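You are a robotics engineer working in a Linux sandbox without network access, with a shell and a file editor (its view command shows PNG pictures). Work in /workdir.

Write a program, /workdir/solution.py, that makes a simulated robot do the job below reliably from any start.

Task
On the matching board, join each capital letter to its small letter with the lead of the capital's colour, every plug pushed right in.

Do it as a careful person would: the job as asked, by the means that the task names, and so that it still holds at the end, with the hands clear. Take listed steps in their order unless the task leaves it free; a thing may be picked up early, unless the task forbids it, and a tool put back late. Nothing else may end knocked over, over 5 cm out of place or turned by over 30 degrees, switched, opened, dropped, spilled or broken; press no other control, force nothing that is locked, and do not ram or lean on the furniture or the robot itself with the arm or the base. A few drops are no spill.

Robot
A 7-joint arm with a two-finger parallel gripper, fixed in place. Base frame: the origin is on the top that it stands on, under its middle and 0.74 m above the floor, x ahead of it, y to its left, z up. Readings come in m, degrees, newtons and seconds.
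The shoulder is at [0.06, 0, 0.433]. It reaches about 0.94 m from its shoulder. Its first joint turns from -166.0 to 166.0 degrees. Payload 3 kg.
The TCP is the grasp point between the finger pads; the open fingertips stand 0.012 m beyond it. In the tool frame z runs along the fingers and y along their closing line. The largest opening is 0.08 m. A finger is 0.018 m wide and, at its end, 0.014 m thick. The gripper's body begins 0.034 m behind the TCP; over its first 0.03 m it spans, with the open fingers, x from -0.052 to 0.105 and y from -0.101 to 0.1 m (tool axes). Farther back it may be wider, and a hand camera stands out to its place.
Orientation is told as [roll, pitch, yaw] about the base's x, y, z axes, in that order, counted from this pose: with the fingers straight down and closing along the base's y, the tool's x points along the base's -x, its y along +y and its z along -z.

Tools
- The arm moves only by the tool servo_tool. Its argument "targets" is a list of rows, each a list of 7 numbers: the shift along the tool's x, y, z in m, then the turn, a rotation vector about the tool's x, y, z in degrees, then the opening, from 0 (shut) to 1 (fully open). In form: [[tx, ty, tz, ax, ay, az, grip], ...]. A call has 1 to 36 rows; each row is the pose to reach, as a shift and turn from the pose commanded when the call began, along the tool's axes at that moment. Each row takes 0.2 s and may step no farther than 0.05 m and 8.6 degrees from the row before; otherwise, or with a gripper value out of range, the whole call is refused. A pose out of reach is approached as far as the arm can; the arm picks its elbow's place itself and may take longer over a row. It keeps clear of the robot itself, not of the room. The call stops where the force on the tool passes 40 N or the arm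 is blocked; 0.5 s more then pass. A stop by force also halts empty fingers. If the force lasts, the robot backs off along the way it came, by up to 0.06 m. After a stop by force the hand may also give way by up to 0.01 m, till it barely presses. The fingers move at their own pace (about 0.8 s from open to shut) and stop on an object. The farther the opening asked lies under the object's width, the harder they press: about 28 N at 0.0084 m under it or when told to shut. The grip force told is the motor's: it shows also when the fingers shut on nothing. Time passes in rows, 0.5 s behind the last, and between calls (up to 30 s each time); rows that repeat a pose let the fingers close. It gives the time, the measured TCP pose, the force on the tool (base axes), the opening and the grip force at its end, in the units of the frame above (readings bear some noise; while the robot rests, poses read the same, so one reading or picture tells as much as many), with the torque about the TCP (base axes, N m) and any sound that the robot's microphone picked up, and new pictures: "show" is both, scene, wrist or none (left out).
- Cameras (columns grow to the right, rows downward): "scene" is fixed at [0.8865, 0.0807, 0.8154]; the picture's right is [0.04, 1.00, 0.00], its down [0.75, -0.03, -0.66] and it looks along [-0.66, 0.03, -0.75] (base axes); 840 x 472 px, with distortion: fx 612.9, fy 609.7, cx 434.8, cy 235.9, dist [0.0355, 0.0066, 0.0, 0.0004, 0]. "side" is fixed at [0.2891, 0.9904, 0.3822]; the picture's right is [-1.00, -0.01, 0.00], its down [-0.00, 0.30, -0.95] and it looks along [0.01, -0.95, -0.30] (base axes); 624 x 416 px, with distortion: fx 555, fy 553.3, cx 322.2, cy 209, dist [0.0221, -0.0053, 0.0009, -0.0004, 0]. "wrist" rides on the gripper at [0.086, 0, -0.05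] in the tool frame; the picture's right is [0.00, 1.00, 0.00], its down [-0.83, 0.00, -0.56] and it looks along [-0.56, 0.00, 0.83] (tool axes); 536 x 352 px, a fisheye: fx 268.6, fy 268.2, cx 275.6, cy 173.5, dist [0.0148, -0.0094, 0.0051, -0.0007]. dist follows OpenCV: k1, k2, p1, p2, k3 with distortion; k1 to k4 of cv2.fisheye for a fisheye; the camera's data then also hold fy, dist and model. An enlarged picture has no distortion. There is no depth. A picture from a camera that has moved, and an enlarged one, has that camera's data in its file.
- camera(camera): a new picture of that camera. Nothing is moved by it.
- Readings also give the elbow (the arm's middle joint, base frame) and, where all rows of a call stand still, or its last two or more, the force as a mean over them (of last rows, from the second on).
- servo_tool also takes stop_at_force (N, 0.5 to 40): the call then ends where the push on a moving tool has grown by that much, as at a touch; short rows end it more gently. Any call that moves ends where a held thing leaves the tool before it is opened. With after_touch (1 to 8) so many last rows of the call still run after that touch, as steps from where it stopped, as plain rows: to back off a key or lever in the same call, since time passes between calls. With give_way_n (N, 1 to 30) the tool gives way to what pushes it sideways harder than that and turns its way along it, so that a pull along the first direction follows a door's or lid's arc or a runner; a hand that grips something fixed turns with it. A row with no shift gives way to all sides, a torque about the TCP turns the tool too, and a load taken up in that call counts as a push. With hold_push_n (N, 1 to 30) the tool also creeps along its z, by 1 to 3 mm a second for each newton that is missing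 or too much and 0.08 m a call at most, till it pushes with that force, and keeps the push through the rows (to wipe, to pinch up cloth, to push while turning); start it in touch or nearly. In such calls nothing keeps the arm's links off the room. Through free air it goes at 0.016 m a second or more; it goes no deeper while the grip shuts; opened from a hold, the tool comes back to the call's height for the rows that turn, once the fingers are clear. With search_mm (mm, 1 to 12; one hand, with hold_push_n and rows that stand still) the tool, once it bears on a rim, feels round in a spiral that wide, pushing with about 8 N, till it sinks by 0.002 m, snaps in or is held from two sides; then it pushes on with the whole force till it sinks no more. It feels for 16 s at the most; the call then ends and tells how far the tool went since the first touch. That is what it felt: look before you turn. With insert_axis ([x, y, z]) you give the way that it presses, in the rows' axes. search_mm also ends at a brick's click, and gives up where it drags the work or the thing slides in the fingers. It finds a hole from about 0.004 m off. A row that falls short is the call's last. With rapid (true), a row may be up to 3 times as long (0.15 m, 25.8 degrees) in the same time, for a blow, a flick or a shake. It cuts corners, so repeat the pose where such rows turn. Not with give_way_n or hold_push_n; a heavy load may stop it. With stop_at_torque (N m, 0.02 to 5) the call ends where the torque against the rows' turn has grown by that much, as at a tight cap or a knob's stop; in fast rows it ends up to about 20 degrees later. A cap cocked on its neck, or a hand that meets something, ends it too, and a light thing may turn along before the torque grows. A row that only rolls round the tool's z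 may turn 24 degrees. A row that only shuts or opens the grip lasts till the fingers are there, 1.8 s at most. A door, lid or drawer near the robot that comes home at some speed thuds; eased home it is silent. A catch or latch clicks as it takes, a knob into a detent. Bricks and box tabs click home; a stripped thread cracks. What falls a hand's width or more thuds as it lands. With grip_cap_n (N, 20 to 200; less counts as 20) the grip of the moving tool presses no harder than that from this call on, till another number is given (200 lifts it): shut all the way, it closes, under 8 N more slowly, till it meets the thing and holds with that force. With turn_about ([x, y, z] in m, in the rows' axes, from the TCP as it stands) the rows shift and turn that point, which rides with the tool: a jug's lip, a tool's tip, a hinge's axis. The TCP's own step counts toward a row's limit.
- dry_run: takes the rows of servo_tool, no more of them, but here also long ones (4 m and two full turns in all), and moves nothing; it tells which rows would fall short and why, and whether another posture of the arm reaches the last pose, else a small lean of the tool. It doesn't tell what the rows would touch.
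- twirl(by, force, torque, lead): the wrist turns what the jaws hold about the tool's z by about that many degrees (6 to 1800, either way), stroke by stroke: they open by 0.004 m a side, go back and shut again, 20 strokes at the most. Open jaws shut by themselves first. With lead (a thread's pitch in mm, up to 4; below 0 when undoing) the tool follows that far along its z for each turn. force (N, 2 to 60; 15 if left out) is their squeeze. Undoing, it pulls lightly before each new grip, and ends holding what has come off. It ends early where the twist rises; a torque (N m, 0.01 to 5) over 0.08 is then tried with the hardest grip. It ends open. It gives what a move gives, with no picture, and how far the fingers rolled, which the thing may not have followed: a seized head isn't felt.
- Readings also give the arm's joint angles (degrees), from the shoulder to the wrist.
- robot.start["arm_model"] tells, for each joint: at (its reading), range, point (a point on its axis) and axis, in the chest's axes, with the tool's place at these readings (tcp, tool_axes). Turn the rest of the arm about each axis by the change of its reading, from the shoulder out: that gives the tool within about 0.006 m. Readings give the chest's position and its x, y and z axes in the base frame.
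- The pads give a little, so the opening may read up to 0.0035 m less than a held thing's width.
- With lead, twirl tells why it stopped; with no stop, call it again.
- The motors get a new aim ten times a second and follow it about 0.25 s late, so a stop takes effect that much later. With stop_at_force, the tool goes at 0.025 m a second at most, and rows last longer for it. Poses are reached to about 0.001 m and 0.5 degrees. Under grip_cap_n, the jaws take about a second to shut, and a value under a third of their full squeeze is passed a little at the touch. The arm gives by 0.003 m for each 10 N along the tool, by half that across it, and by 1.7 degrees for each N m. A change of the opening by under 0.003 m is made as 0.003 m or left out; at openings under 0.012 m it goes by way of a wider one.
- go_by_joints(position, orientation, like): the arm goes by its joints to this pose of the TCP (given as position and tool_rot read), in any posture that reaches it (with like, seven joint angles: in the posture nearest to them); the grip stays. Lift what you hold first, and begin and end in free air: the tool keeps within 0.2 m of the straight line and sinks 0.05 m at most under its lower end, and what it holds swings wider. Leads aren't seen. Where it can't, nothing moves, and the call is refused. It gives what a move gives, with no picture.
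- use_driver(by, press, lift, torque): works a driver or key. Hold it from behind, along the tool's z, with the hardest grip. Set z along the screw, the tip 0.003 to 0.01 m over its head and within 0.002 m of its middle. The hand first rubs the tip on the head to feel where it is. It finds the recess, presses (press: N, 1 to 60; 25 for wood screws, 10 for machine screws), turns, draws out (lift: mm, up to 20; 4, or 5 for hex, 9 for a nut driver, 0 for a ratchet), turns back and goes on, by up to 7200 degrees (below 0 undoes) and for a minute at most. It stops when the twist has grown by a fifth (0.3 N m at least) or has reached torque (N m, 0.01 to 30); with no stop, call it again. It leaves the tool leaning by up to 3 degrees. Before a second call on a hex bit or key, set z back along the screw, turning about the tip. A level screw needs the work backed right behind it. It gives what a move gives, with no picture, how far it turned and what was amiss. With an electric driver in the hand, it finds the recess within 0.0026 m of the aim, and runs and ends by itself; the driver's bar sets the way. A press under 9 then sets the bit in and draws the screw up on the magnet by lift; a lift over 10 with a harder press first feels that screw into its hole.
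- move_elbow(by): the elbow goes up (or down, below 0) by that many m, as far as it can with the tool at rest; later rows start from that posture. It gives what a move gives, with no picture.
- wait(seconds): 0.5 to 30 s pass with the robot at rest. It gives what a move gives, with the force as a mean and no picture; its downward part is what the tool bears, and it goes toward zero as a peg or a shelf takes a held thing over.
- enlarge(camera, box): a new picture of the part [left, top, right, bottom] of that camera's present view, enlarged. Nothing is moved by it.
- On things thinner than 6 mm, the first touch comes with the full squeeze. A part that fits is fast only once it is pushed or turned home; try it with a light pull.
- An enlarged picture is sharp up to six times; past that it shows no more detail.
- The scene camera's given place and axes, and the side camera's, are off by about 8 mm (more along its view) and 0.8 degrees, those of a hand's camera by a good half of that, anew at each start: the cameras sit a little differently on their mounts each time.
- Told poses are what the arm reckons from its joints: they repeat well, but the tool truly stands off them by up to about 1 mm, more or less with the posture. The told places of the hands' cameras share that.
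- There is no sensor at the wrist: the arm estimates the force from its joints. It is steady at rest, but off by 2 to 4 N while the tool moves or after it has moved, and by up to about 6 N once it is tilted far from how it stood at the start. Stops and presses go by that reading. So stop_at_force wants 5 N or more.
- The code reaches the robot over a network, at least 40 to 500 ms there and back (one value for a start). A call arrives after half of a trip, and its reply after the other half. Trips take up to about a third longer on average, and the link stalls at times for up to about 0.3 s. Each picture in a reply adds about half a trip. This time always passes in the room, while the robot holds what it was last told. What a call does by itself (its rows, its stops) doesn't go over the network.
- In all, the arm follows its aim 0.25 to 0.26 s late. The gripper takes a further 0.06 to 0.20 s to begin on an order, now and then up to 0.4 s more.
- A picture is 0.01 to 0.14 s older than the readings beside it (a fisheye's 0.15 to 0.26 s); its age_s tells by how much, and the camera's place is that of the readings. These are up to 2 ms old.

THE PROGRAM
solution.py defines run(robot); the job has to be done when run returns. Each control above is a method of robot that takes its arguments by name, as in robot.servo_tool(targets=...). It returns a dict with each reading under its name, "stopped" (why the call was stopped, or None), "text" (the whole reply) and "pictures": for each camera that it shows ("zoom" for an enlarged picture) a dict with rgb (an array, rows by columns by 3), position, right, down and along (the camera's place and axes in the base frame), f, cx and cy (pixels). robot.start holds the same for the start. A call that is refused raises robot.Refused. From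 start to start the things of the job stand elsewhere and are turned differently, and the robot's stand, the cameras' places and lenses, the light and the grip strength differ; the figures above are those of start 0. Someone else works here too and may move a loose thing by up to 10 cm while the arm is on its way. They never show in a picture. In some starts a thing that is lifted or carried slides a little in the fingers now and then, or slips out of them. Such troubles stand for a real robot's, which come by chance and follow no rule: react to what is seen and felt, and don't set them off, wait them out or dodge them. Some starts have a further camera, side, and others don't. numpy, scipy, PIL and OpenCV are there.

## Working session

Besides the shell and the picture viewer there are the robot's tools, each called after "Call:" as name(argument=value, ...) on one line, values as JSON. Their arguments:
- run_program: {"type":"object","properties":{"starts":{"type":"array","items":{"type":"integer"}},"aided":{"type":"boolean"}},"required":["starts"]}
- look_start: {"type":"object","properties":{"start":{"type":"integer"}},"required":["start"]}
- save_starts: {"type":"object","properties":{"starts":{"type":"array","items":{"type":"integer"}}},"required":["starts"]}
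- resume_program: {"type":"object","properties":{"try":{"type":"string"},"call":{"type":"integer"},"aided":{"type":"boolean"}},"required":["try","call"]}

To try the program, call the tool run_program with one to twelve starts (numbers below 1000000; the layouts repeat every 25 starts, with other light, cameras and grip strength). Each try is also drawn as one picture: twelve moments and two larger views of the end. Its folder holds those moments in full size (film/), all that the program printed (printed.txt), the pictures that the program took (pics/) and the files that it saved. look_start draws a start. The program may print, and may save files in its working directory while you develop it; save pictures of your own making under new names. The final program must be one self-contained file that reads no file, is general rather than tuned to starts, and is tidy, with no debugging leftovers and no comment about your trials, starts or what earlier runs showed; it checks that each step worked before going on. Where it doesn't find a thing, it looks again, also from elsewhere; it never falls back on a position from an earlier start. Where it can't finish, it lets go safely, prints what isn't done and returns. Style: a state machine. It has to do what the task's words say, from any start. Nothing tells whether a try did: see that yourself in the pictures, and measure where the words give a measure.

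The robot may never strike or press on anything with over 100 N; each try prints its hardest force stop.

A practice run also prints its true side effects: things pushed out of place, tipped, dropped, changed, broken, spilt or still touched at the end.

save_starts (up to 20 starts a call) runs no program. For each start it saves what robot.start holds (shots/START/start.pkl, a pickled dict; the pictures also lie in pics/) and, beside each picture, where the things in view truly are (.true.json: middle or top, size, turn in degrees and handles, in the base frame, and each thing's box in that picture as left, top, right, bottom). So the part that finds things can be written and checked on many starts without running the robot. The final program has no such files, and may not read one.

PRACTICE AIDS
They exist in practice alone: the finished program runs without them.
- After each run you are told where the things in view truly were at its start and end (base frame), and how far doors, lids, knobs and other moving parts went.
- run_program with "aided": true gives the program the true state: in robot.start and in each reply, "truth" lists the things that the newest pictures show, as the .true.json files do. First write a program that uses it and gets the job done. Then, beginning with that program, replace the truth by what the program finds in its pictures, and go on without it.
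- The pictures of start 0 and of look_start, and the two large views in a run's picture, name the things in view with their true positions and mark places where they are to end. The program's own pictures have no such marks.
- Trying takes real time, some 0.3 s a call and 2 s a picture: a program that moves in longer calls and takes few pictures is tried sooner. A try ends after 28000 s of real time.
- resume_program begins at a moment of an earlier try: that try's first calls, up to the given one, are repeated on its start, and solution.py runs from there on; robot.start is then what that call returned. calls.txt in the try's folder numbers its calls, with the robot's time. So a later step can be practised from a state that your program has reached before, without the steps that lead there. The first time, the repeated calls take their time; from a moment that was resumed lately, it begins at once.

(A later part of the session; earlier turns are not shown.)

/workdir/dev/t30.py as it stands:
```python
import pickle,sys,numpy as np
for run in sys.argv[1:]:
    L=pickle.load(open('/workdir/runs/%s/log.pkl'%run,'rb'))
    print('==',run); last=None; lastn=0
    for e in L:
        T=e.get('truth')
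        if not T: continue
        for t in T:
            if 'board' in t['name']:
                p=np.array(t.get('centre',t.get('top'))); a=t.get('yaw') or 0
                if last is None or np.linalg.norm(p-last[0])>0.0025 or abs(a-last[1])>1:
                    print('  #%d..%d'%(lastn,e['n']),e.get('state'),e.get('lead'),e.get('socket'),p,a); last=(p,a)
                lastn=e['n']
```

Call:
run_program(starts=[59,53,70,55,61,77,79,81,82,83,87,88], aided=true)

```text
start 59: the program ran to its end; ended at 1165 s after 583 calls; force stops 0; side effects: none; picture: runs/034_start59/film.png
truly, at the start (base frame, m): pink lead middle [0.219, -0.515, 0.004]; pink plug middle [0.255, -0.626, 0.006], turned 6.0 degrees; pink plug middle [0.213, -0.63, 0.007], turned 3.0 degrees; yellow lead middle [0.299, -0.532, 0.004]; yellow plug middle [0.353, -0.635, 0.006], turned 16.0 degrees; yellow plug middle [0.313, -0.646, 0.007], turned 13.0 degrees; green lead middle [0.444, -0.543, 0.004]; green plug middle [0.471, -0.656, 0.006], turned 2.0 degrees; green plug middle [0.43, -0.657, 0.007], turned 0.0 degrees; blue lead middle [0.356, 0.091, 0.004]; blue plug middle [0.265, 0.018, 0.006], turned -62.0 degrees; blue plug middle [0.246, 0.055, 0.007], turned -65.0 degrees; matching board middle [0.284, -0.25, 0.02], turned 80.0 degrees
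truly, at the end (base frame, m): pink lead middle [0.299, -0.289, 0.081]; pink plug middle [0.303, -0.287, 0.052], turned -121.0 degrees; pink plug middle [0.244, -0.343, 0.052], turned 107.0 degrees; yellow lead middle [0.343, -0.216, 0.1]; yellow plug middle [0.256, -0.279, 0.052], turned 149.0 degrees; yellow plug middle [0.327, -0.157, 0.052], turned -26.0 degrees; green lead middle [0.213, -0.284, 0.098]; green plug middle [0.268, -0.214, 0.052], turned 127.0 degrees; green plug middle [0.292, -0.352, 0.052], turned 92.0 degrees; blue lead middle [0.231, -0.193, 0.105]; blue plug middle [0.315, -0.222, 0.052], turned -125.0 degrees; blue plug middle [0.28, -0.149, 0.052], turned 115.0 degrees; matching board middle [0.284, -0.25, 0.02], turned 80.0 degrees
real 2007 t1165 home [0, 1, 2, 3, 4, 5, 6, 7] seek1:3

start 53: the program ran to its end; ended at 1956 s after 926 calls; force stops 0; side effects: none; picture: runs/034_start53/film.png
truly, at the start (base frame, m): pink lead middle [0.172, 0.017, 0.003]; pink plug middle [0.219, -0.088, 0.006], turned 14.0 degrees; pink plug middle [0.181, -0.101, 0.006], turned 14.0 degrees; yellow lead middle [0.253, -0.098, 0.007]; yellow plug middle [0.317, -0.194, 0.006], turned 23.0 degrees; yellow plug middle [0.28, -0.21, 0.006], turned 23.0 degrees; green lead middle [0.348, -0.088, 0.004]; green plug middle [0.428, -0.172, 0.006], turned 32.0 degrees; green plug middle [0.393, -0.194, 0.007], turned 30.0 degrees; blue lead middle [0.347, 0.44, 0.004]; blue plug middle [0.236, 0.472, 0.006], turned -118.0 degrees; blue plug middle [0.255, 0.509, 0.007], turned -120.0 degrees; matching board middle [0.247, 0.219, 0.021], turned 78.0 degrees
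truly, at the end (base frame, m): pink lead middle [0.358, 0.089, 0.083]; pink plug middle [0.318, -0.013, 0.056], turned -178.0 degrees; pink plug middle [0.381, 0.102, 0.006], turned -1.0 degrees; yellow lead middle [0.246, 0.157, 0.076]; yellow plug middle [0.297, 0.049, 0.056], turned 160.0 degrees; yellow plug middle [0.126, 0.241, 0.009], turned 34.0 degrees; green lead middle [0.305, 0.083, 0.091]; green plug middle [0.275, 0.112, 0.056], turned 149.0 degrees; green plug middle [0.364, 0.003, 0.059], turned -56.0 degrees; blue lead middle [0.174, 0.275, 0.041]; blue plug middle [0.072, 0.359, 0.006], turned -47.0 degrees; blue plug middle [0.253, 0.174, 0.056], turned 153.0 degrees; matching board middle [0.309, 0.089, 0.025], turned 109.0 degrees
LIMIT
real 3146 t1956 home [0, 1, 2, 3, 4] seek0:2 seek5:2 seek4:3 regain4:5 seek6:7 regain6:9

start 70: the program ran to its end; ended at 1187 s after 656 calls; force stops 0; side effects: none; picture: runs/034_start70/film.png
truly, at the start (base frame, m): pink lead middle [0.235, 0.066, 0.004]; pink plug middle [0.22, -0.049, 0.006], turned -17.0 degrees; pink plug middle [0.182, -0.038, 0.006], turned -20.0 degrees; yellow lead middle [0.308, -0.012, 0.003]; yellow plug middle [0.321, -0.127, 0.006], turned -5.0 degrees; yellow plug middle [0.28, -0.123, 0.007], turned -8.0 degrees; green lead middle [0.374, -0.026, 0.005]; green plug middle [0.397, -0.14, 0.006], turned 0.0 degrees; green plug middle [0.357, -0.14, 0.006], turned -1.0 degrees; blue lead middle [0.31, 0.454, 0.003]; blue plug middle [0.194, 0.458, 0.006], turned -104.0 degrees; blue plug middle [0.204, 0.499, 0.006], turned -107.0 degrees; matching board middle [0.255, 0.267, 0.021], turned 104.0 degrees
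truly, at the end (base frame, m): pink lead middle [0.254, 0.206, 0.09]; pink plug middle [0.304, 0.18, 0.052], turned -117.0 degrees; pink plug middle [0.318, 0.26, 0.052], turned -156.0 degrees; yellow lead middle [0.279, 0.261, 0.102]; yellow plug middle [0.261, 0.379, 0.052], turned -32.0 degrees; yellow plug middle [0.275, 0.239, 0.052], turned 156.0 degrees; green lead middle [0.238, 0.224, 0.096]; green plug middle [0.246, 0.299, 0.052], turned 165.0 degrees; green plug middle [0.347, 0.201, 0.052], turned 117.0 degrees; blue lead middle [0.196, 0.314, 0.073]; blue plug middle [0.218, 0.358, 0.052], turned 153.0 degrees; blue plug middle [0.29, 0.32, 0.052], turned 149.0 degrees; matching board middle [0.281, 0.279, 0.02], turned 116.0 degrees
real 2179 t1187 home [0, 1, 2, 3, 4, 5, 6, 7] seek3:2 seek0:2 seek7:2

start 55: the program ran to its end; ended at 1338 s after 681 calls; force stops 1, the hardest at 40 N; side effects: none; picture: runs/034_start55/film.png
truly, at the start (base frame, m): pink lead middle [0.25, -0.042, 0.004]; pink plug middle [0.203, -0.148, 0.006], turned -36.0 degrees; pink plug middle [0.17, -0.125, 0.006], turned -36.0 degrees; yellow lead middle [0.246, -0.051, 0.006]; yellow plug middle [0.286, -0.159, 0.006], turned 10.0 degrees; yellow plug middle [0.246, -0.166, 0.006], turned 10.0 degrees; green lead middle [0.466, -0.068, 0.004]; green plug middle [0.454, -0.184, 0.006], turned -17.0 degrees; green plug middle [0.415, -0.171, 0.007], turned -20.0 degrees; blue lead middle [0.327, 0.375, 0.003]; blue plug middle [0.216, 0.413, 0.006], turned -121.0 degrees; blue plug middle [0.238, 0.449, 0.007], turned -123.0 degrees; matching board middle [0.243, 0.209, 0.021], turned 104.0 degrees
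truly, at the end (base frame, m): pink lead middle [0.283, 0.103, 0.087]; pink plug middle [0.258, 0.116, 0.052], turned 173.0 degrees; pink plug middle [0.31, 0.179, 0.052], turned -12.0 degrees; yellow lead middle [0.273, 0.299, 0.073]; yellow plug middle [0.262, 0.182, 0.052], turned 82.0 degrees; yellow plug middle [0.318, 0.311, 0.052], turned 154.0 degrees; green lead middle [0.243, 0.185, 0.081]; green plug middle [0.306, 0.113, 0.052], turned 114.0 degrees; green plug middle [0.266, 0.248, 0.052], turned 122.0 degrees; blue lead middle [0.226, 0.252, 0.089]; blue plug middle [0.314, 0.245, 0.052], turned -147.0 degrees; blue plug middle [0.27, 0.314, 0.052], turned 142.0 degrees; matching board middle [0.286, 0.214, 0.02], turned 87.0 degrees
real 2171 t1338 home [0, 1, 2, 3, 4, 5, 6, 7] seek3:2 seek1:3 seek7:2

start 61: the program ran to its end; ended at 1346 s after 704 calls; force stops 0; side effects: lead green is still touched; picture: runs/034_start61/film.png
truly, at the start (base frame, m): pink lead middle [0.156, -0.092, 0.004]; pink plug middle [0.213, -0.194, 0.006], turned 17.0 degrees; pink plug middle [0.173, -0.206, 0.007], turned 15.0 degrees; yellow lead middle [0.302, -0.088, 0.003]; yellow plug middle [0.318, -0.203, 0.006], turned -4.0 degrees; yellow plug middle [0.277, -0.2, 0.007], turned -6.0 degrees; green lead middle [0.367, -0.085, 0.005]; green plug middle [0.418, -0.189, 0.006], turned 14.0 degrees; green plug middle [0.379, -0.199, 0.006], turned 14.0 degrees; blue lead middle [0.357, 0.439, 0.004]; blue plug middle [0.241, 0.427, 0.006], turned -96.0 degrees; blue plug middle [0.245, 0.468, 0.007], turned -98.0 degrees
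truly, at the end (base frame, m): pink lead middle [0.233, 0.127, 0.064]; pink plug middle [0.279, 0.196, 0.052], turned -72.0 degrees; pink plug middle [0.206, 0.158, 0.052], turned 97.0 degrees; yellow lead middle [0.305, 0.294, 0.078]; yellow plug middle [0.236, 0.217, 0.052], turned 55.0 degrees; yellow plug middle [0.337, 0.314, 0.053], turned 156.0 degrees; green lead middle [0.2, 0.227, 0.101]; green plug middle [0.249, 0.137, 0.052], turned -134.0 degrees; green plug middle [0.265, 0.276, 0.052], turned 114.0 degrees; blue lead middle [0.318, 0.35, 0.076]; blue plug middle [0.308, 0.255, 0.052], turned -150.0 degrees; blue plug middle [0.294, 0.335, 0.052], turned 107.0 degrees; matching board middle [0.27, 0.237, 0.02], turned 64.0 degrees
real 2578 t1346 home [0, 1, 2, 3, 4, 5, 6, 7] seek1:2 seek0:2 seek7:3

start 77: the program ran to its end; ended at 1428 s after 667 calls; force stops 1, the hardest at 40 N; side effects: none; picture: runs/034_start77/film.png
truly, at the start (base frame, m): pink lead middle [0.297, 0.024, 0.004]; pink plug middle [0.273, -0.09, 0.01], turned -44.0 degrees; pink plug middle [0.258, -0.081, 0.006], turned 8.0 degrees; yellow lead middle [0.263, -0.136, 0.003]; yellow plug middle [0.31, -0.243, 0.006], turned 8.0 degrees; yellow plug middle [0.27, -0.251, 0.006], turned 12.0 degrees; green lead middle [0.443, -0.108, 0.004]; green plug middle [0.445, -0.224, 0.006], turned -10.0 degrees; green plug middle [0.405, -0.217, 0.007], turned -13.0 degrees; blue lead middle [0.482, 0.413, 0.004]; blue plug middle [0.382, 0.355, 0.006], turned -72.0 degrees; blue plug middle [0.369, 0.394, 0.007], turned -74.0 degrees; matching board middle [0.295, 0.149, 0.021], turned 85.0 degrees
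truly, at the end (base frame, m): pink lead middle [0.257, 0.02, 0.078]; pink plug middle [0.305, 0.105, 0.052], turned 46.0 degrees; pink plug middle [0.246, 0.048, 0.052], turned -124.0 degrees; yellow lead middle [0.311, 0.148, 0.086]; yellow plug middle [0.257, 0.113, 0.052], turned 159.0 degrees; yellow plug middle [0.327, 0.235, 0.052], turned -38.0 degrees; green lead middle [0.216, 0.111, 0.082]; green plug middle [0.268, 0.178, 0.052], turned 121.0 degrees; green plug middle [0.294, 0.04, 0.052], turned 84.0 degrees; blue lead middle [0.242, 0.236, 0.084]; blue plug middle [0.28, 0.243, 0.052], turned 117.0 degrees; blue plug middle [0.316, 0.17, 0.052], turned 95.0 degrees; matching board middle [0.285, 0.142, 0.02], turned 80.0 degrees
real 2257 t1428 home [0, 1, 2, 3, 4, 5, 6, 7] seek0:4 seek5:2

start 79: the program ran to its end; ended at 1201 s after 614 calls; force stops 0; side effects: none; picture: runs/034_start79/film.png
truly, at the start (base frame, m): pink lead middle [0.184, 0.002, 0.004]; pink plug middle [0.258, -0.097, 0.006], turned 30.0 degrees; pink plug middle [0.198, -0.11, 0.007], turned 16.0 degrees; yellow lead middle [0.255, -0.066, 0.004]; yellow plug middle [0.269, -0.182, 0.006], turned -2.0 degrees; yellow plug middle [0.229, -0.18, 0.006], turned 1.0 degrees; green lead middle [0.437, -0.057, 0.004]; green plug middle [0.431, -0.174, 0.006], turned -14.0 degrees; green plug middle [0.391, -0.163, 0.007], turned -17.0 degrees; blue lead middle [0.452, 0.412, 0.004]; blue plug middle [0.336, 0.407, 0.006], turned -98.0 degrees; blue plug middle [0.342, 0.448, 0.007], turned -102.0 degrees
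truly, at the end (base frame, m): pink lead middle [0.264, 0.116, 0.067]; pink plug middle [0.32, 0.19, 0.052], turned -20.0 degrees; pink plug middle [0.272, 0.124, 0.052], turned 144.0 degrees; yellow lead middle [0.288, 0.237, 0.08]; yellow plug middle [0.272, 0.19, 0.052], turned 174.0 degrees; yellow plug middle [0.319, 0.323, 0.052], turned -90.0 degrees; green lead middle [0.232, 0.189, 0.085]; green plug middle [0.272, 0.256, 0.052], turned 132.0 degrees; green plug middle [0.32, 0.125, 0.052], turned 104.0 degrees; blue lead middle [0.294, 0.351, 0.096]; blue plug middle [0.32, 0.257, 0.052], turned -117.0 degrees; blue plug middle [0.271, 0.322, 0.052], turned 137.0 degrees; matching board middle [0.294, 0.223, 0.02], turned 90.0 degrees
real 1899 t1201 home [0, 1, 2, 3, 4, 5, 6, 7] seek0:2 seek7:2

start 81: the program ran to its end; ended at 1246 s after 647 calls; force stops 0; side effects: none; picture: runs/034_start81/film.png
truly, at the start (base frame, m): pink lead middle [0.126, -0.359, 0.004]; pink plug middle [0.213, -0.436, 0.006], turned 37.0 degrees; pink plug middle [0.18, -0.461, 0.007], turned 34.0 degrees; yellow lead middle [0.435, -0.378, 0.008]; yellow plug middle [0.462, -0.492, 0.006], turned 5.0 degrees; yellow plug middle [0.419, -0.492, 0.006], turned -1.0 degrees; green lead middle [0.431, -0.474, 0.004]; green plug middle [0.403, -0.588, 0.006], turned -24.0 degrees; green plug middle [0.367, -0.571, 0.006], turned -24.0 degrees; blue lead middle [0.326, 0.011, 0.004]; blue plug middle [0.21, 0.001, 0.006], turned -97.0 degrees; blue plug middle [0.215, 0.042, 0.007], turned -99.0 degrees; matching board middle [0.296, -0.204, 0.02], turned 92.0 degrees
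truly, at the end (base frame, m): pink lead middle [0.237, -0.244, 0.09]; pink plug middle [0.323, -0.237, 0.052], turned -65.0 degrees; pink plug middle [0.277, -0.304, 0.052], turned -166.0 degrees; yellow lead middle [0.246, -0.154, 0.092]; yellow plug middle [0.32, -0.105, 0.052], turned -59.0 degrees; yellow plug middle [0.275, -0.238, 0.052], turned -68.0 degrees; green lead middle [0.245, -0.219, 0.083]; green plug middle [0.325, -0.303, 0.052], turned -157.0 degrees; green plug middle [0.273, -0.172, 0.052], turned 170.0 degrees; blue lead middle [0.234, -0.156, 0.105]; blue plug middle [0.322, -0.171, 0.052], turned -119.0 degrees; blue plug middle [0.272, -0.106, 0.052], turned 124.0 degrees; matching board middle [0.296, -0.205, 0.02], turned 92.0 degrees
real 1977 t1246 home [0, 1, 2, 3, 4, 5, 6, 7] seek0:2 seek1:3

start 82: the program ran to its end; ended at 1321 s after 624 calls; force stops 0; side effects: none; picture: runs/034_start82/film.png
truly, at the start (base frame, m): pink lead middle [0.183, -0.016, 0.004]; pink plug middle [0.211, -0.129, 0.006], turned 2.0 degrees; pink plug middle [0.17, -0.131, 0.007], turned 0.0 degrees; yellow lead middle [0.27, -0.101, 0.004]; yellow plug middle [0.292, -0.216, 0.006], turned -1.0 degrees; yellow plug middle [0.251, -0.215, 0.007], turned -3.0 degrees; green lead middle [0.339, -0.039, 0.004]; green plug middle [0.411, -0.131, 0.006], turned 26.0 degrees; green plug middle [0.374, -0.149, 0.007], turned 24.0 degrees; blue lead middle [0.353, 0.524, 0.004]; blue plug middle [0.251, 0.469, 0.006], turned -73.0 degrees; blue plug middle [0.239, 0.508, 0.007], turned -76.0 degrees
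truly, at the end (base frame, m): pink lead middle [0.277, 0.243, 0.069]; pink plug middle [0.229, 0.174, 0.052], turned 110.0 degrees; pink plug middle [0.296, 0.22, 0.052], turned -124.0 degrees; yellow lead middle [0.308, 0.303, 0.077]; yellow plug middle [0.251, 0.236, 0.052], turned 114.0 degrees; yellow plug middle [0.342, 0.344, 0.052], turned 150.0 degrees; green lead middle [0.213, 0.249, 0.084]; green plug middle [0.274, 0.298, 0.052], turned 113.0 degrees; green plug middle [0.274, 0.158, 0.052], turned 81.0 degrees; blue lead middle [0.256, 0.358, 0.084]; blue plug middle [0.296, 0.36, 0.052], turned 109.0 degrees; blue plug middle [0.319, 0.282, 0.052], turned 84.0 degrees; matching board middle [0.283, 0.26, 0.02], turned 70.0 degrees
real 2276 t1321 home [0, 1, 2, 3, 4, 5, 6, 7] seek0:2 seek7:2

start 83: the program ran to its end; ended at 1308 s after 624 calls; force stops 1, the hardest at 40 N; side effects: none; picture: runs/034_start83/film.png
truly, at the start (base frame, m): pink lead middle [0.236, -0.435, 0.004]; pink plug middle [0.289, -0.539, 0.006], turned 16.0 degrees; pink plug middle [0.249, -0.55, 0.007], turned 13.0 degrees; yellow lead middle [0.348, -0.433, 0.004]; yellow plug middle [0.378, -0.546, 0.006], turned 3.0 degrees; yellow plug middle [0.337, -0.548, 0.007], turned 1.0 degrees; green lead middle [0.445, -0.327, 0.009]; green plug middle [0.51, -0.422, 0.006], turned 25.0 degrees; green plug middle [0.474, -0.439, 0.006], turned 25.0 degrees; blue lead middle [0.45, 0.082, 0.004]; blue plug middle [0.335, 0.065, 0.006], turned -93.0 degrees; blue plug middle [0.338, 0.106, 0.007], turned -96.0 degrees; matching board middle [0.287, -0.155, 0.02], turned 101.0 degrees
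truly, at the end (base frame, m): pink lead middle [0.273, -0.204, 0.104]; pink plug middle [0.315, -0.263, 0.052], turned 138.0 degrees; pink plug middle [0.344, -0.186, 0.052], turned 103.0 degrees; yellow lead middle [0.279, -0.163, 0.094]; yellow plug middle [0.297, -0.199, 0.052], turned 116.0 degrees; yellow plug middle [0.309, -0.059, 0.052], turned -79.0 degrees; green lead middle [0.256, -0.202, 0.099]; green plug middle [0.28, -0.135, 0.052], turned -173.0 degrees; green plug middle [0.361, -0.25, 0.052], turned 129.0 degrees; blue lead middle [0.237, -0.128, 0.107]; blue plug middle [0.326, -0.122, 0.053], turned -105.0 degrees; blue plug middle [0.263, -0.072, 0.052], turned 144.0 degrees; matching board middle [0.31, -0.161, 0.02], turned 105.0 degrees
real 2007 t1307 home [0, 1, 2, 3, 4, 5, 6, 7] seek1:2

start 87: the program ran to its end; ended at 1211 s after 642 calls; force stops 0; side effects: none; picture: runs/034_start87/film.png
truly, at the start (base frame, m): pink lead middle [0.225, -0.088, 0.004]; pink plug middle [0.256, -0.201, 0.006], turned 4.0 degrees; pink plug middle [0.214, -0.203, 0.007], turned 1.0 degrees; yellow lead middle [0.311, -0.046, 0.004]; yellow plug middle [0.327, -0.161, 0.006], turned -3.0 degrees; yellow plug middle [0.286, -0.158, 0.007], turned -6.0 degrees; green lead middle [0.379, -0.011, 0.005]; green plug middle [0.427, -0.117, 0.006], turned 13.0 degrees; green plug middle [0.388, -0.126, 0.006], turned 12.0 degrees; blue lead middle [0.406, 0.509, 0.004]; blue plug middle [0.327, 0.424, 0.006], turned -55.0 degrees; blue plug middle [0.303, 0.458, 0.007], turned -57.0 degrees; matching board middle [0.29, 0.207, 0.02], turned 62.0 degrees
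truly, at the end (base frame, m): pink lead middle [0.269, 0.208, 0.091]; pink plug middle [0.224, 0.13, 0.052], turned 118.0 degrees; pink plug middle [0.298, 0.166, 0.052], turned -133.0 degrees; yellow lead middle [0.302, 0.286, 0.092]; yellow plug middle [0.255, 0.188, 0.052], turned 94.0 degrees; yellow plug middle [0.359, 0.283, 0.052], turned 102.0 degrees; green lead middle [0.265, 0.168, 0.09]; green plug middle [0.285, 0.247, 0.052], turned 106.0 degrees; green plug middle [0.267, 0.107, 0.052], turned -111.0 degrees; blue lead middle [0.295, 0.307, 0.123]; blue plug middle [0.316, 0.305, 0.052], turned 109.0 degrees; blue plug middle [0.328, 0.224, 0.052], turned 74.0 degrees; matching board middle [0.29, 0.207, 0.02], turned 62.0 degrees
real 2115 t1211 home [0, 1, 2, 3, 4, 5, 6, 7] seek2:2 seek4:2

start 88: the program ran to its end; ended at 1715 s after 800 calls; force stops 0; side effects: none; picture: runs/034_start88/film.png
truly, at the start (base frame, m): pink lead middle [0.189, -0.1, 0.003]; pink plug middle [0.251, -0.199, 0.006], turned 20.0 degrees; pink plug middle [0.212, -0.213, 0.007], turned 17.0 degrees; yellow lead middle [0.21, 0.046, 0.004]; yellow plug middle [0.237, -0.066, 0.006], turned 1.0 degrees; yellow plug middle [0.181, -0.07, 0.006], turned -10.0 degrees; green lead middle [0.331, -0.085, 0.004]; green plug middle [0.4, -0.179, 0.006], turned 25.0 degrees; green plug middle [0.362, -0.196, 0.007], turned 22.0 degrees; blue lead middle [0.462, 0.411, 0.004]; blue plug middle [0.346, 0.417, 0.006], turned -105.0 degrees; blue plug middle [0.356, 0.457, 0.007], turned -107.0 degrees; matching board middle [0.285, 0.221, 0.02], turned 118.0 degrees
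truly, at the end (base frame, m): pink lead middle [0.328, 0.189, 0.078]; pink plug middle [0.328, 0.207, 0.052], turned -23.0 degrees; pink plug middle [0.319, 0.126, 0.052], turned 157.0 degrees; yellow lead middle [0.225, 0.244, 0.104]; yellow plug middle [0.286, 0.184, 0.052], turned 133.0 degrees; yellow plug middle [0.264, 0.323, 0.052], turned 152.0 degrees; green lead middle [0.276, 0.194, 0.134]; green plug middle [0.254, 0.242, 0.052], turned 153.0 degrees; green plug middle [0.361, 0.15, 0.052], turned 138.0 degrees; blue lead middle [0.198, 0.282, 0.112]; blue plug middle [0.222, 0.299, 0.052], turned 155.0 degrees; blue plug middle [0.296, 0.265, 0.052], turned 138.0 degrees; matching board middle [0.29, 0.223, 0.02], turned 119.0 degrees
real 2604 t1715 home [0, 1, 2, 3, 4, 5, 6, 7] seek0:2 seek1:2 seek5:4 seek4:3 seek6:2
```

```bash
cd /workdir/dev; ./brief.sh 034_start53 034_start61 034_start88 | cut -c1-620; python3 t30.py 034_start53 034_start61 034_start55 034_start82 2>&1 | cut -c1-500
```

```text
== 034_start53
{board [0.2491 0.218  0.0406] 78.5 table [-0.2   -0.405  0.515  0.65 ]} 
#31 t49 blue>D: n2 g0.4/l50 a46.3 [#55 LIFT] az126 T0 a45.7 a46.8 st5.5 [#77 PRESS] st4.75 [#83 RAKE] st5.75 [#90 PRESS] <snap> st-0.25 
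#105 t196 green>C: n2 g0.2/l50 a47.8 [#131 LIFT] az141 T0 a48.9 a48.3 <snap> st0.0 
#167 t320 yellow>B: n2 g0.3/l50 a46.9 [#195 LIFT] az132 T0 a47.5 a46.9 <snap> st0.25 
#231 t448 pink>A: n2 g6.4/l-30 a-32.6(unseen) [#257 LIFT] [#262 RELAY] [ 0.386 -0.096 0.03 ] yaw 80 [#269 LET_GO] [#270 BACK_OFF] 
#279 t551 pink>A: n1 g0.0/l50 a49.4 [#302 LIFT] az-57 T0 a49.4 a49.4 <snap> st0.0 <thud> 
#335 t660 pink>a: n0 n0 
#352 t689 pink>a: n0 n0 
#374 t726 yellow>b: n1 
#388 t752 green>c: n0 n1 g3.9/l-15 a-3.2 [#422 LIFT] [#426 RELAY] [0.299 0.375 0.017] yaw -96 [#431 LET_GO] [#432 BACK_OFF] 
#440 t868 green>c: n1 g1.8/l44 a42.8 [#471 LIFT] T0 [#479 REGAIN_BOARD] T0 [#486 REGAIN_BOARD] T0 [#492 REGAIN_BOARD] T0 [#498 REGAIN_BOARD] T0 [#504 REGAIN_BOARD] [#504 RELAY] [0.405 0.34 0.016] yaw -100 [#511 LET_GO] [#512 BACK_OFF] 
#518 t1038 green>c: JUMP n1 g1.3/l47 a52.0 [#544 LIFT] T0 a52.0 a52.6 st4.0 [#566 PRESS] <snap> st-1.0 
#583 t1173 blue>d: n1 g1.7/l44 a43.6 [#609 LIFT] T0 [#617 REGAIN_BOARD] T0 [#624 REGAIN_BOARD] T0 [#630 REGAIN_BOARD] T0 [#635 REGAIN_BOARD] T0 [#640 REGAIN_BOARD] [#640 RELAY] [0.077 0.37 0.016] yaw -48 [#648 LET_GO] [#649 BACK_OFF] 
#658 t1336 blue>d: n1 g0.0/l50 a49.2 [#682 LIFT] T0 a49.7 {cord at [-0.0023  0.0031] [-0.5914  0.8064]} [#698 SWEEP] {cord at [-0.0023  0.0031] [-0.5914  0.8064]} [#706 REGAIN_BOARD] [#706 RELAY] [0.337 0.425 0.015] yaw -88 [#714 LET_GO] [#715 BACK_OFF] 
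#721 t1476 blue>d: n0 n1 g0.0/l50 a50.4 [#756 LIFT] T0 {cord at [-0.0023  0.0031] [-0.5915  0.8063]} [#765 REGAIN_BOARD] [#765 RELAY] [0.2 0.432 0.015] yaw -58 [#771 LET_GO] [#772 BACK_OFF] 
#779 t1607 blue>d: JUMP n2 g3.8/l20 a21.8 [#805 LIFT] [#809 RELAY] [0.43 0.37 0.015] yaw -132 [#815 LET_GO] [#816 BACK_OFF] 
#822 t1713 blue>d: n1 g0.2/l47 a51.7 [#844 LIFT] T0 {cord at [-0.0023  0.0031] [-0.591   0.8067]} [#853 REGAIN_BOARD] [#853 RELAY] [0.336 0.425 0.015] yaw -88 [#861 LET_GO] [#862 BACK_OFF] 
#868 t1823 blue>d: JUMP n1 g1.6/l50 a53.3 [#893 LIFT] T0 {cord at [-0.0023  0.0031] [-0.5907  0.8069]} [#902 REGAIN_BOARD] [#902 RELAY] [0.077 0.371 0.015] yaw -28 [#910 LET_GO] [#911 BACK_OFF] 
#918 t1942 blue>d: n1 {LIMIT} {real 3146 t1956 home [0, 1, 2, 3, 4] seek0:2 seek5:2 seek4:3 regain4:5 seek6:7 regain6:9}
== 034_start61
{board [0.2322 0.2204 0.0398] 74.5 table [-0.2  -0.41  0.54  0.65]} 
#29 t46 blue>D: n2 g0.5/l50 a44.3 [#52 LIFT] az128 T0 a44.3 a44.3 <snap> st-0.5 
#84 t149 green>C: n2 g0.0/l50 a44.0 [#109 LIFT] az135 T0 a44.0 a44.0 <snap> st-0.25 
#147 t270 yellow>B: n2 g0.0/l50 a50.9 [#173 LIFT] az129 T0 a40.0 a37.7 [#192 RELAY] [ 0.421 -0.065 0.015] yaw 80 [#199 LET_GO] [#200 BACK_OFF] 
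#206 t395 pink>A: n2 g4.2/l-30 a-29.9(unseen) [#237 LIFT] [#243 RELAY] [ 0.11 -0.315 0.017] yaw 0 [#249 LET_GO] [#250 BACK_OFF] 
#260 t499 pink>A: n1 g0.0/l50 a46.3 [#288 LIFT] az-60 T0 a40.0 a40.0 <snap> st0.0 
#324 t621 yellow>B: n1 g0.0/l50 a48.7 [#347 LIFT] az129 T0 a49.8 a49.8 <snap> st-0.5 
#376 t722 yellow>b: n1 
#389 t745 pink>a: n1 g1.0/l47 a43.7 [#412 LIFT] T0 a43.7 a42.6 <snap> st0.25 
#443 t852 green>c: n1 g0.5/l44 a43.7 [#473 LIFT] T0 a34.0 a33.4 <snap> st-0.25 
#508 t974 blue>d: n1 g0.2/l50 a48.7 [#533 LIFT] T0 a50.5 a51.0 <snap> st-0.75 
#565 t1085 yellow>b: n1 g1.2/l50/NONE [#579 BACK_OFF] 
#586 t1126 yellow>b: n1 g2.8/l38 a38.5 [#614 LIFT] T0 a37.3 a37.9 <snap> st0.0 [#644 INSPECT] st10.25 st0.25 st5.5 st5.5 st0.25 st0.5 st-0.25 st-0.25 st10.25 st-0.25 st-0.5 [#662 TIDY] {pull (7, array([ 0.0542,  0.0096, -0.    ])) gap -45 -> -6 board [0.2323 0.2198] 75} [#683 TIDY] {pull (7, array([ 0.0087, -0.005 , -0.    ])) gap -11 -> -7 board [0.268  0.2388] 64} [#703 TIDY] {pull None gap -9 None board [0.2716 0.2367] 62} [#703 FINISH] {real 2578 t1346 home [0, 1, 2, 3, 4, 5, 6, 7] seek1:2 seek0:2 seek7:3}
== 034_start88
{board [0.2876 0.2219 0.0397] 118.1 table [-0.2   -0.415  0.51   0.65 ]} 
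#24 t43 blue>D: n2 g0.0/l50 a47.8 [#50 LIFT] az130 T0 a48.3 a47.8 <snap> st-0.5 
#84 t162 green>C: n2 g0.0/l50 a47.5 [#109 LIFT] az133 T0 a47.5 a47.0 <snap> st-0.25 
#146 t290 pink>A: n2 g4.2/l-30 a-21.9 [#174 LIFT] [#180 RELAY] [ 0.386 -0.281 0.017] yaw 80 [#187 LET_GO] [#188 BACK_OFF] 
#196 t395 pink>A: n1 g0.0/l50 a46.1 [#222 LIFT] az-92 T0 a47.8 a45.5 <snap> st0.0 
#254 t511 yellow>B: n2 g6.5/l35 a36.6 [#279 LIFT] [#285 RELAY] [ 0.386 -0.01 0.016] yaw -80 [#291 LET_GO] [#292 BACK_OFF] 
#299 t607 yellow>B: n1 g0.0/l50 a57.8 [#323 LIFT] az-62 T0 a54.3 a53.8 <snap> st-0.75 
#355 t723 yellow>b: n1 g1.6/l38 a37.8 [#378 LIFT] T0 a37.8 a37.2 <snap> st-0.25 
#410 t842 pink>a: n1 g5.4/l-30 [#425 BACK_OFF] 
#432 t888 pink>a: n1 g6.7/l20 {descend True dz 0.0029} a57.5 [#454 LIFT] [#455 RELAY] SHORT#457 [0.293 0.046 0.157] yaw -263 [#457 SET_DOWN] [#461 LET_GO] [#462 BACK_OFF] 
#468 t975 pink>a: n1 g4.5/l4 {descend True dz -0.0025} a40.3 [#490 LIFT] [#499 RELAY] [ 0.393 -0.126 0.016] yaw -252 [#503 LET_GO] [#504 BACK_OFF] 
#512 t1100 pink>a: n1 g0.0/l50 a42.9 [#538 LIFT] T0 a42.3 a41.7 <snap> st0.25 
#568 t1214 green>c: n1 
#584 t1243 blue>d: n1 g0.9/l38 {ENTANGLED} [#612 LET_GO] [#613 BACK_OFF] 
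#621 t1313 green>c: n1 g7.6/l0/CORD [#644 LIFT] [#653 RELAY] [0.275 0.472 0.013] yaw -96 [#659 LET_GO] [#660 BACK_OFF] 
#667 t1450 green>c: n1 g0.0/l50 a49.1 [#690 LIFT] T0 a48.5 a47.9 <snap> st0.0 
#721 t1564 blue>d: n1 g1.6/l50 a48.7 [#748 LIFT] T0 a48.7 a48.1 <snap> st-0.5 [#780 INSPECT] st-0.5 st0.0 st5.5 st4.75 st-0.75 st-0.5 st-0.75 st-0.75 st-0.25 st2.5 [#799 TIDY] [#799 FINISH] {real 2604 t1715 home [0, 1, 2, 3, 4, 5, 6, 7] seek0:2 seek1:2 seek5:4 seek4:3 seek6:2}
== 034_start53
  #0..10 study None None [0.247 0.219 0.021] 78.0
  #327..334 overlook 0 0 [0.305 0.089 0.025] 108.0
  #566..574 release 2 4 [0.31  0.089 0.025] 109.0
== 034_start61
  #0..11 study None None [0.23  0.221 0.02 ] 75.0
  #662..682 overlook 1 7 [0.266 0.239 0.02 ] 65.0
  #683..702 overlook 1 7 [0.27  0.237 0.02 ] 64.0
== 034_start55
  #0..10 study None None [0.243 0.209 0.021] 104.0
  #52..72 overlook 3 3 [0.265 0.2   0.02 ] 94.0
  #660..679 overlook 1 7 [0.286 0.214 0.02 ] 87.0
== 034_start82
  #0..12 study None None [0.246 0.241 0.02 ] 81.0
  #604..622 overlook 1 7 [0.283 0.26  0.02 ] 70.0
```

```bash
cd /workdir; ls; ls dev dev/parts; wc -l dev/parts/*.py; ls runs | tail -15
```

```text
dev
pics
runs
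shots
solution.py
start0
v
dev:
base.py
brief.sh
cal.pkl
debug.py
e1.py
e2.py
e3.py
e4.py
e5.py
e6.py
ed.py
ends.py
heldset.py
kin.py
lib.py
lim.py
mk.sh
mont.py
ov.py
parts
parts_022
parts_024
parts_028
parts_029
parts_033
pics.py
resume.py
sol.py
t1.py
t10.py
t11.py
t12.py
t13.py
t14.py
t15.py
t16.py
t17.py
t18.py
t19.py
t2.py
t20.py
t21.py
t22.py
t23.py
t24.py
t25.py
t26.py
t27.py
t28.py
t29.py
t3.py
t30.py
t31.py
t32.py
t33.py
t34.py
t35.py
t36.py
t37.py
t38.py
t39.py
t4.py
t40.py
t41.py
t42.py
t43.py
t44.py
t45.py
t46.py
t47.py
t47b.py
t48.py
t49.py
t5.py
t50.py
t51.py
t52.py
t53.py
t54.py
t55.py
t6.py
t7.py
t8.py
t9.py
truth.py
x1.py
x2.py
x3.py
y1.py
y2.py
y3.py

dev/parts:
10_head.py
20_picture.py
30_board.py
40_print.py
50_plugs.py
55_joints.py
60_arm.py
70_plan.py
80_job.py
   146 dev/parts/10_head.py
    77 dev/parts/20_picture.py
   121 dev/parts/30_board.py
    86 dev/parts/40_print.py
   266 dev/parts/50_plugs.py
   105 dev/parts/55_joints.py
   236 dev/parts/60_arm.py
   405 dev/parts/70_plan.py
   745 dev/parts/80_job.py
  2187 total
033_start70
033_start71
033_start72
034_start53
034_start55
034_start59
034_start61
034_start70
034_start77
034_start79
034_start81
034_start82
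034_start83
034_start87
034_start88
```

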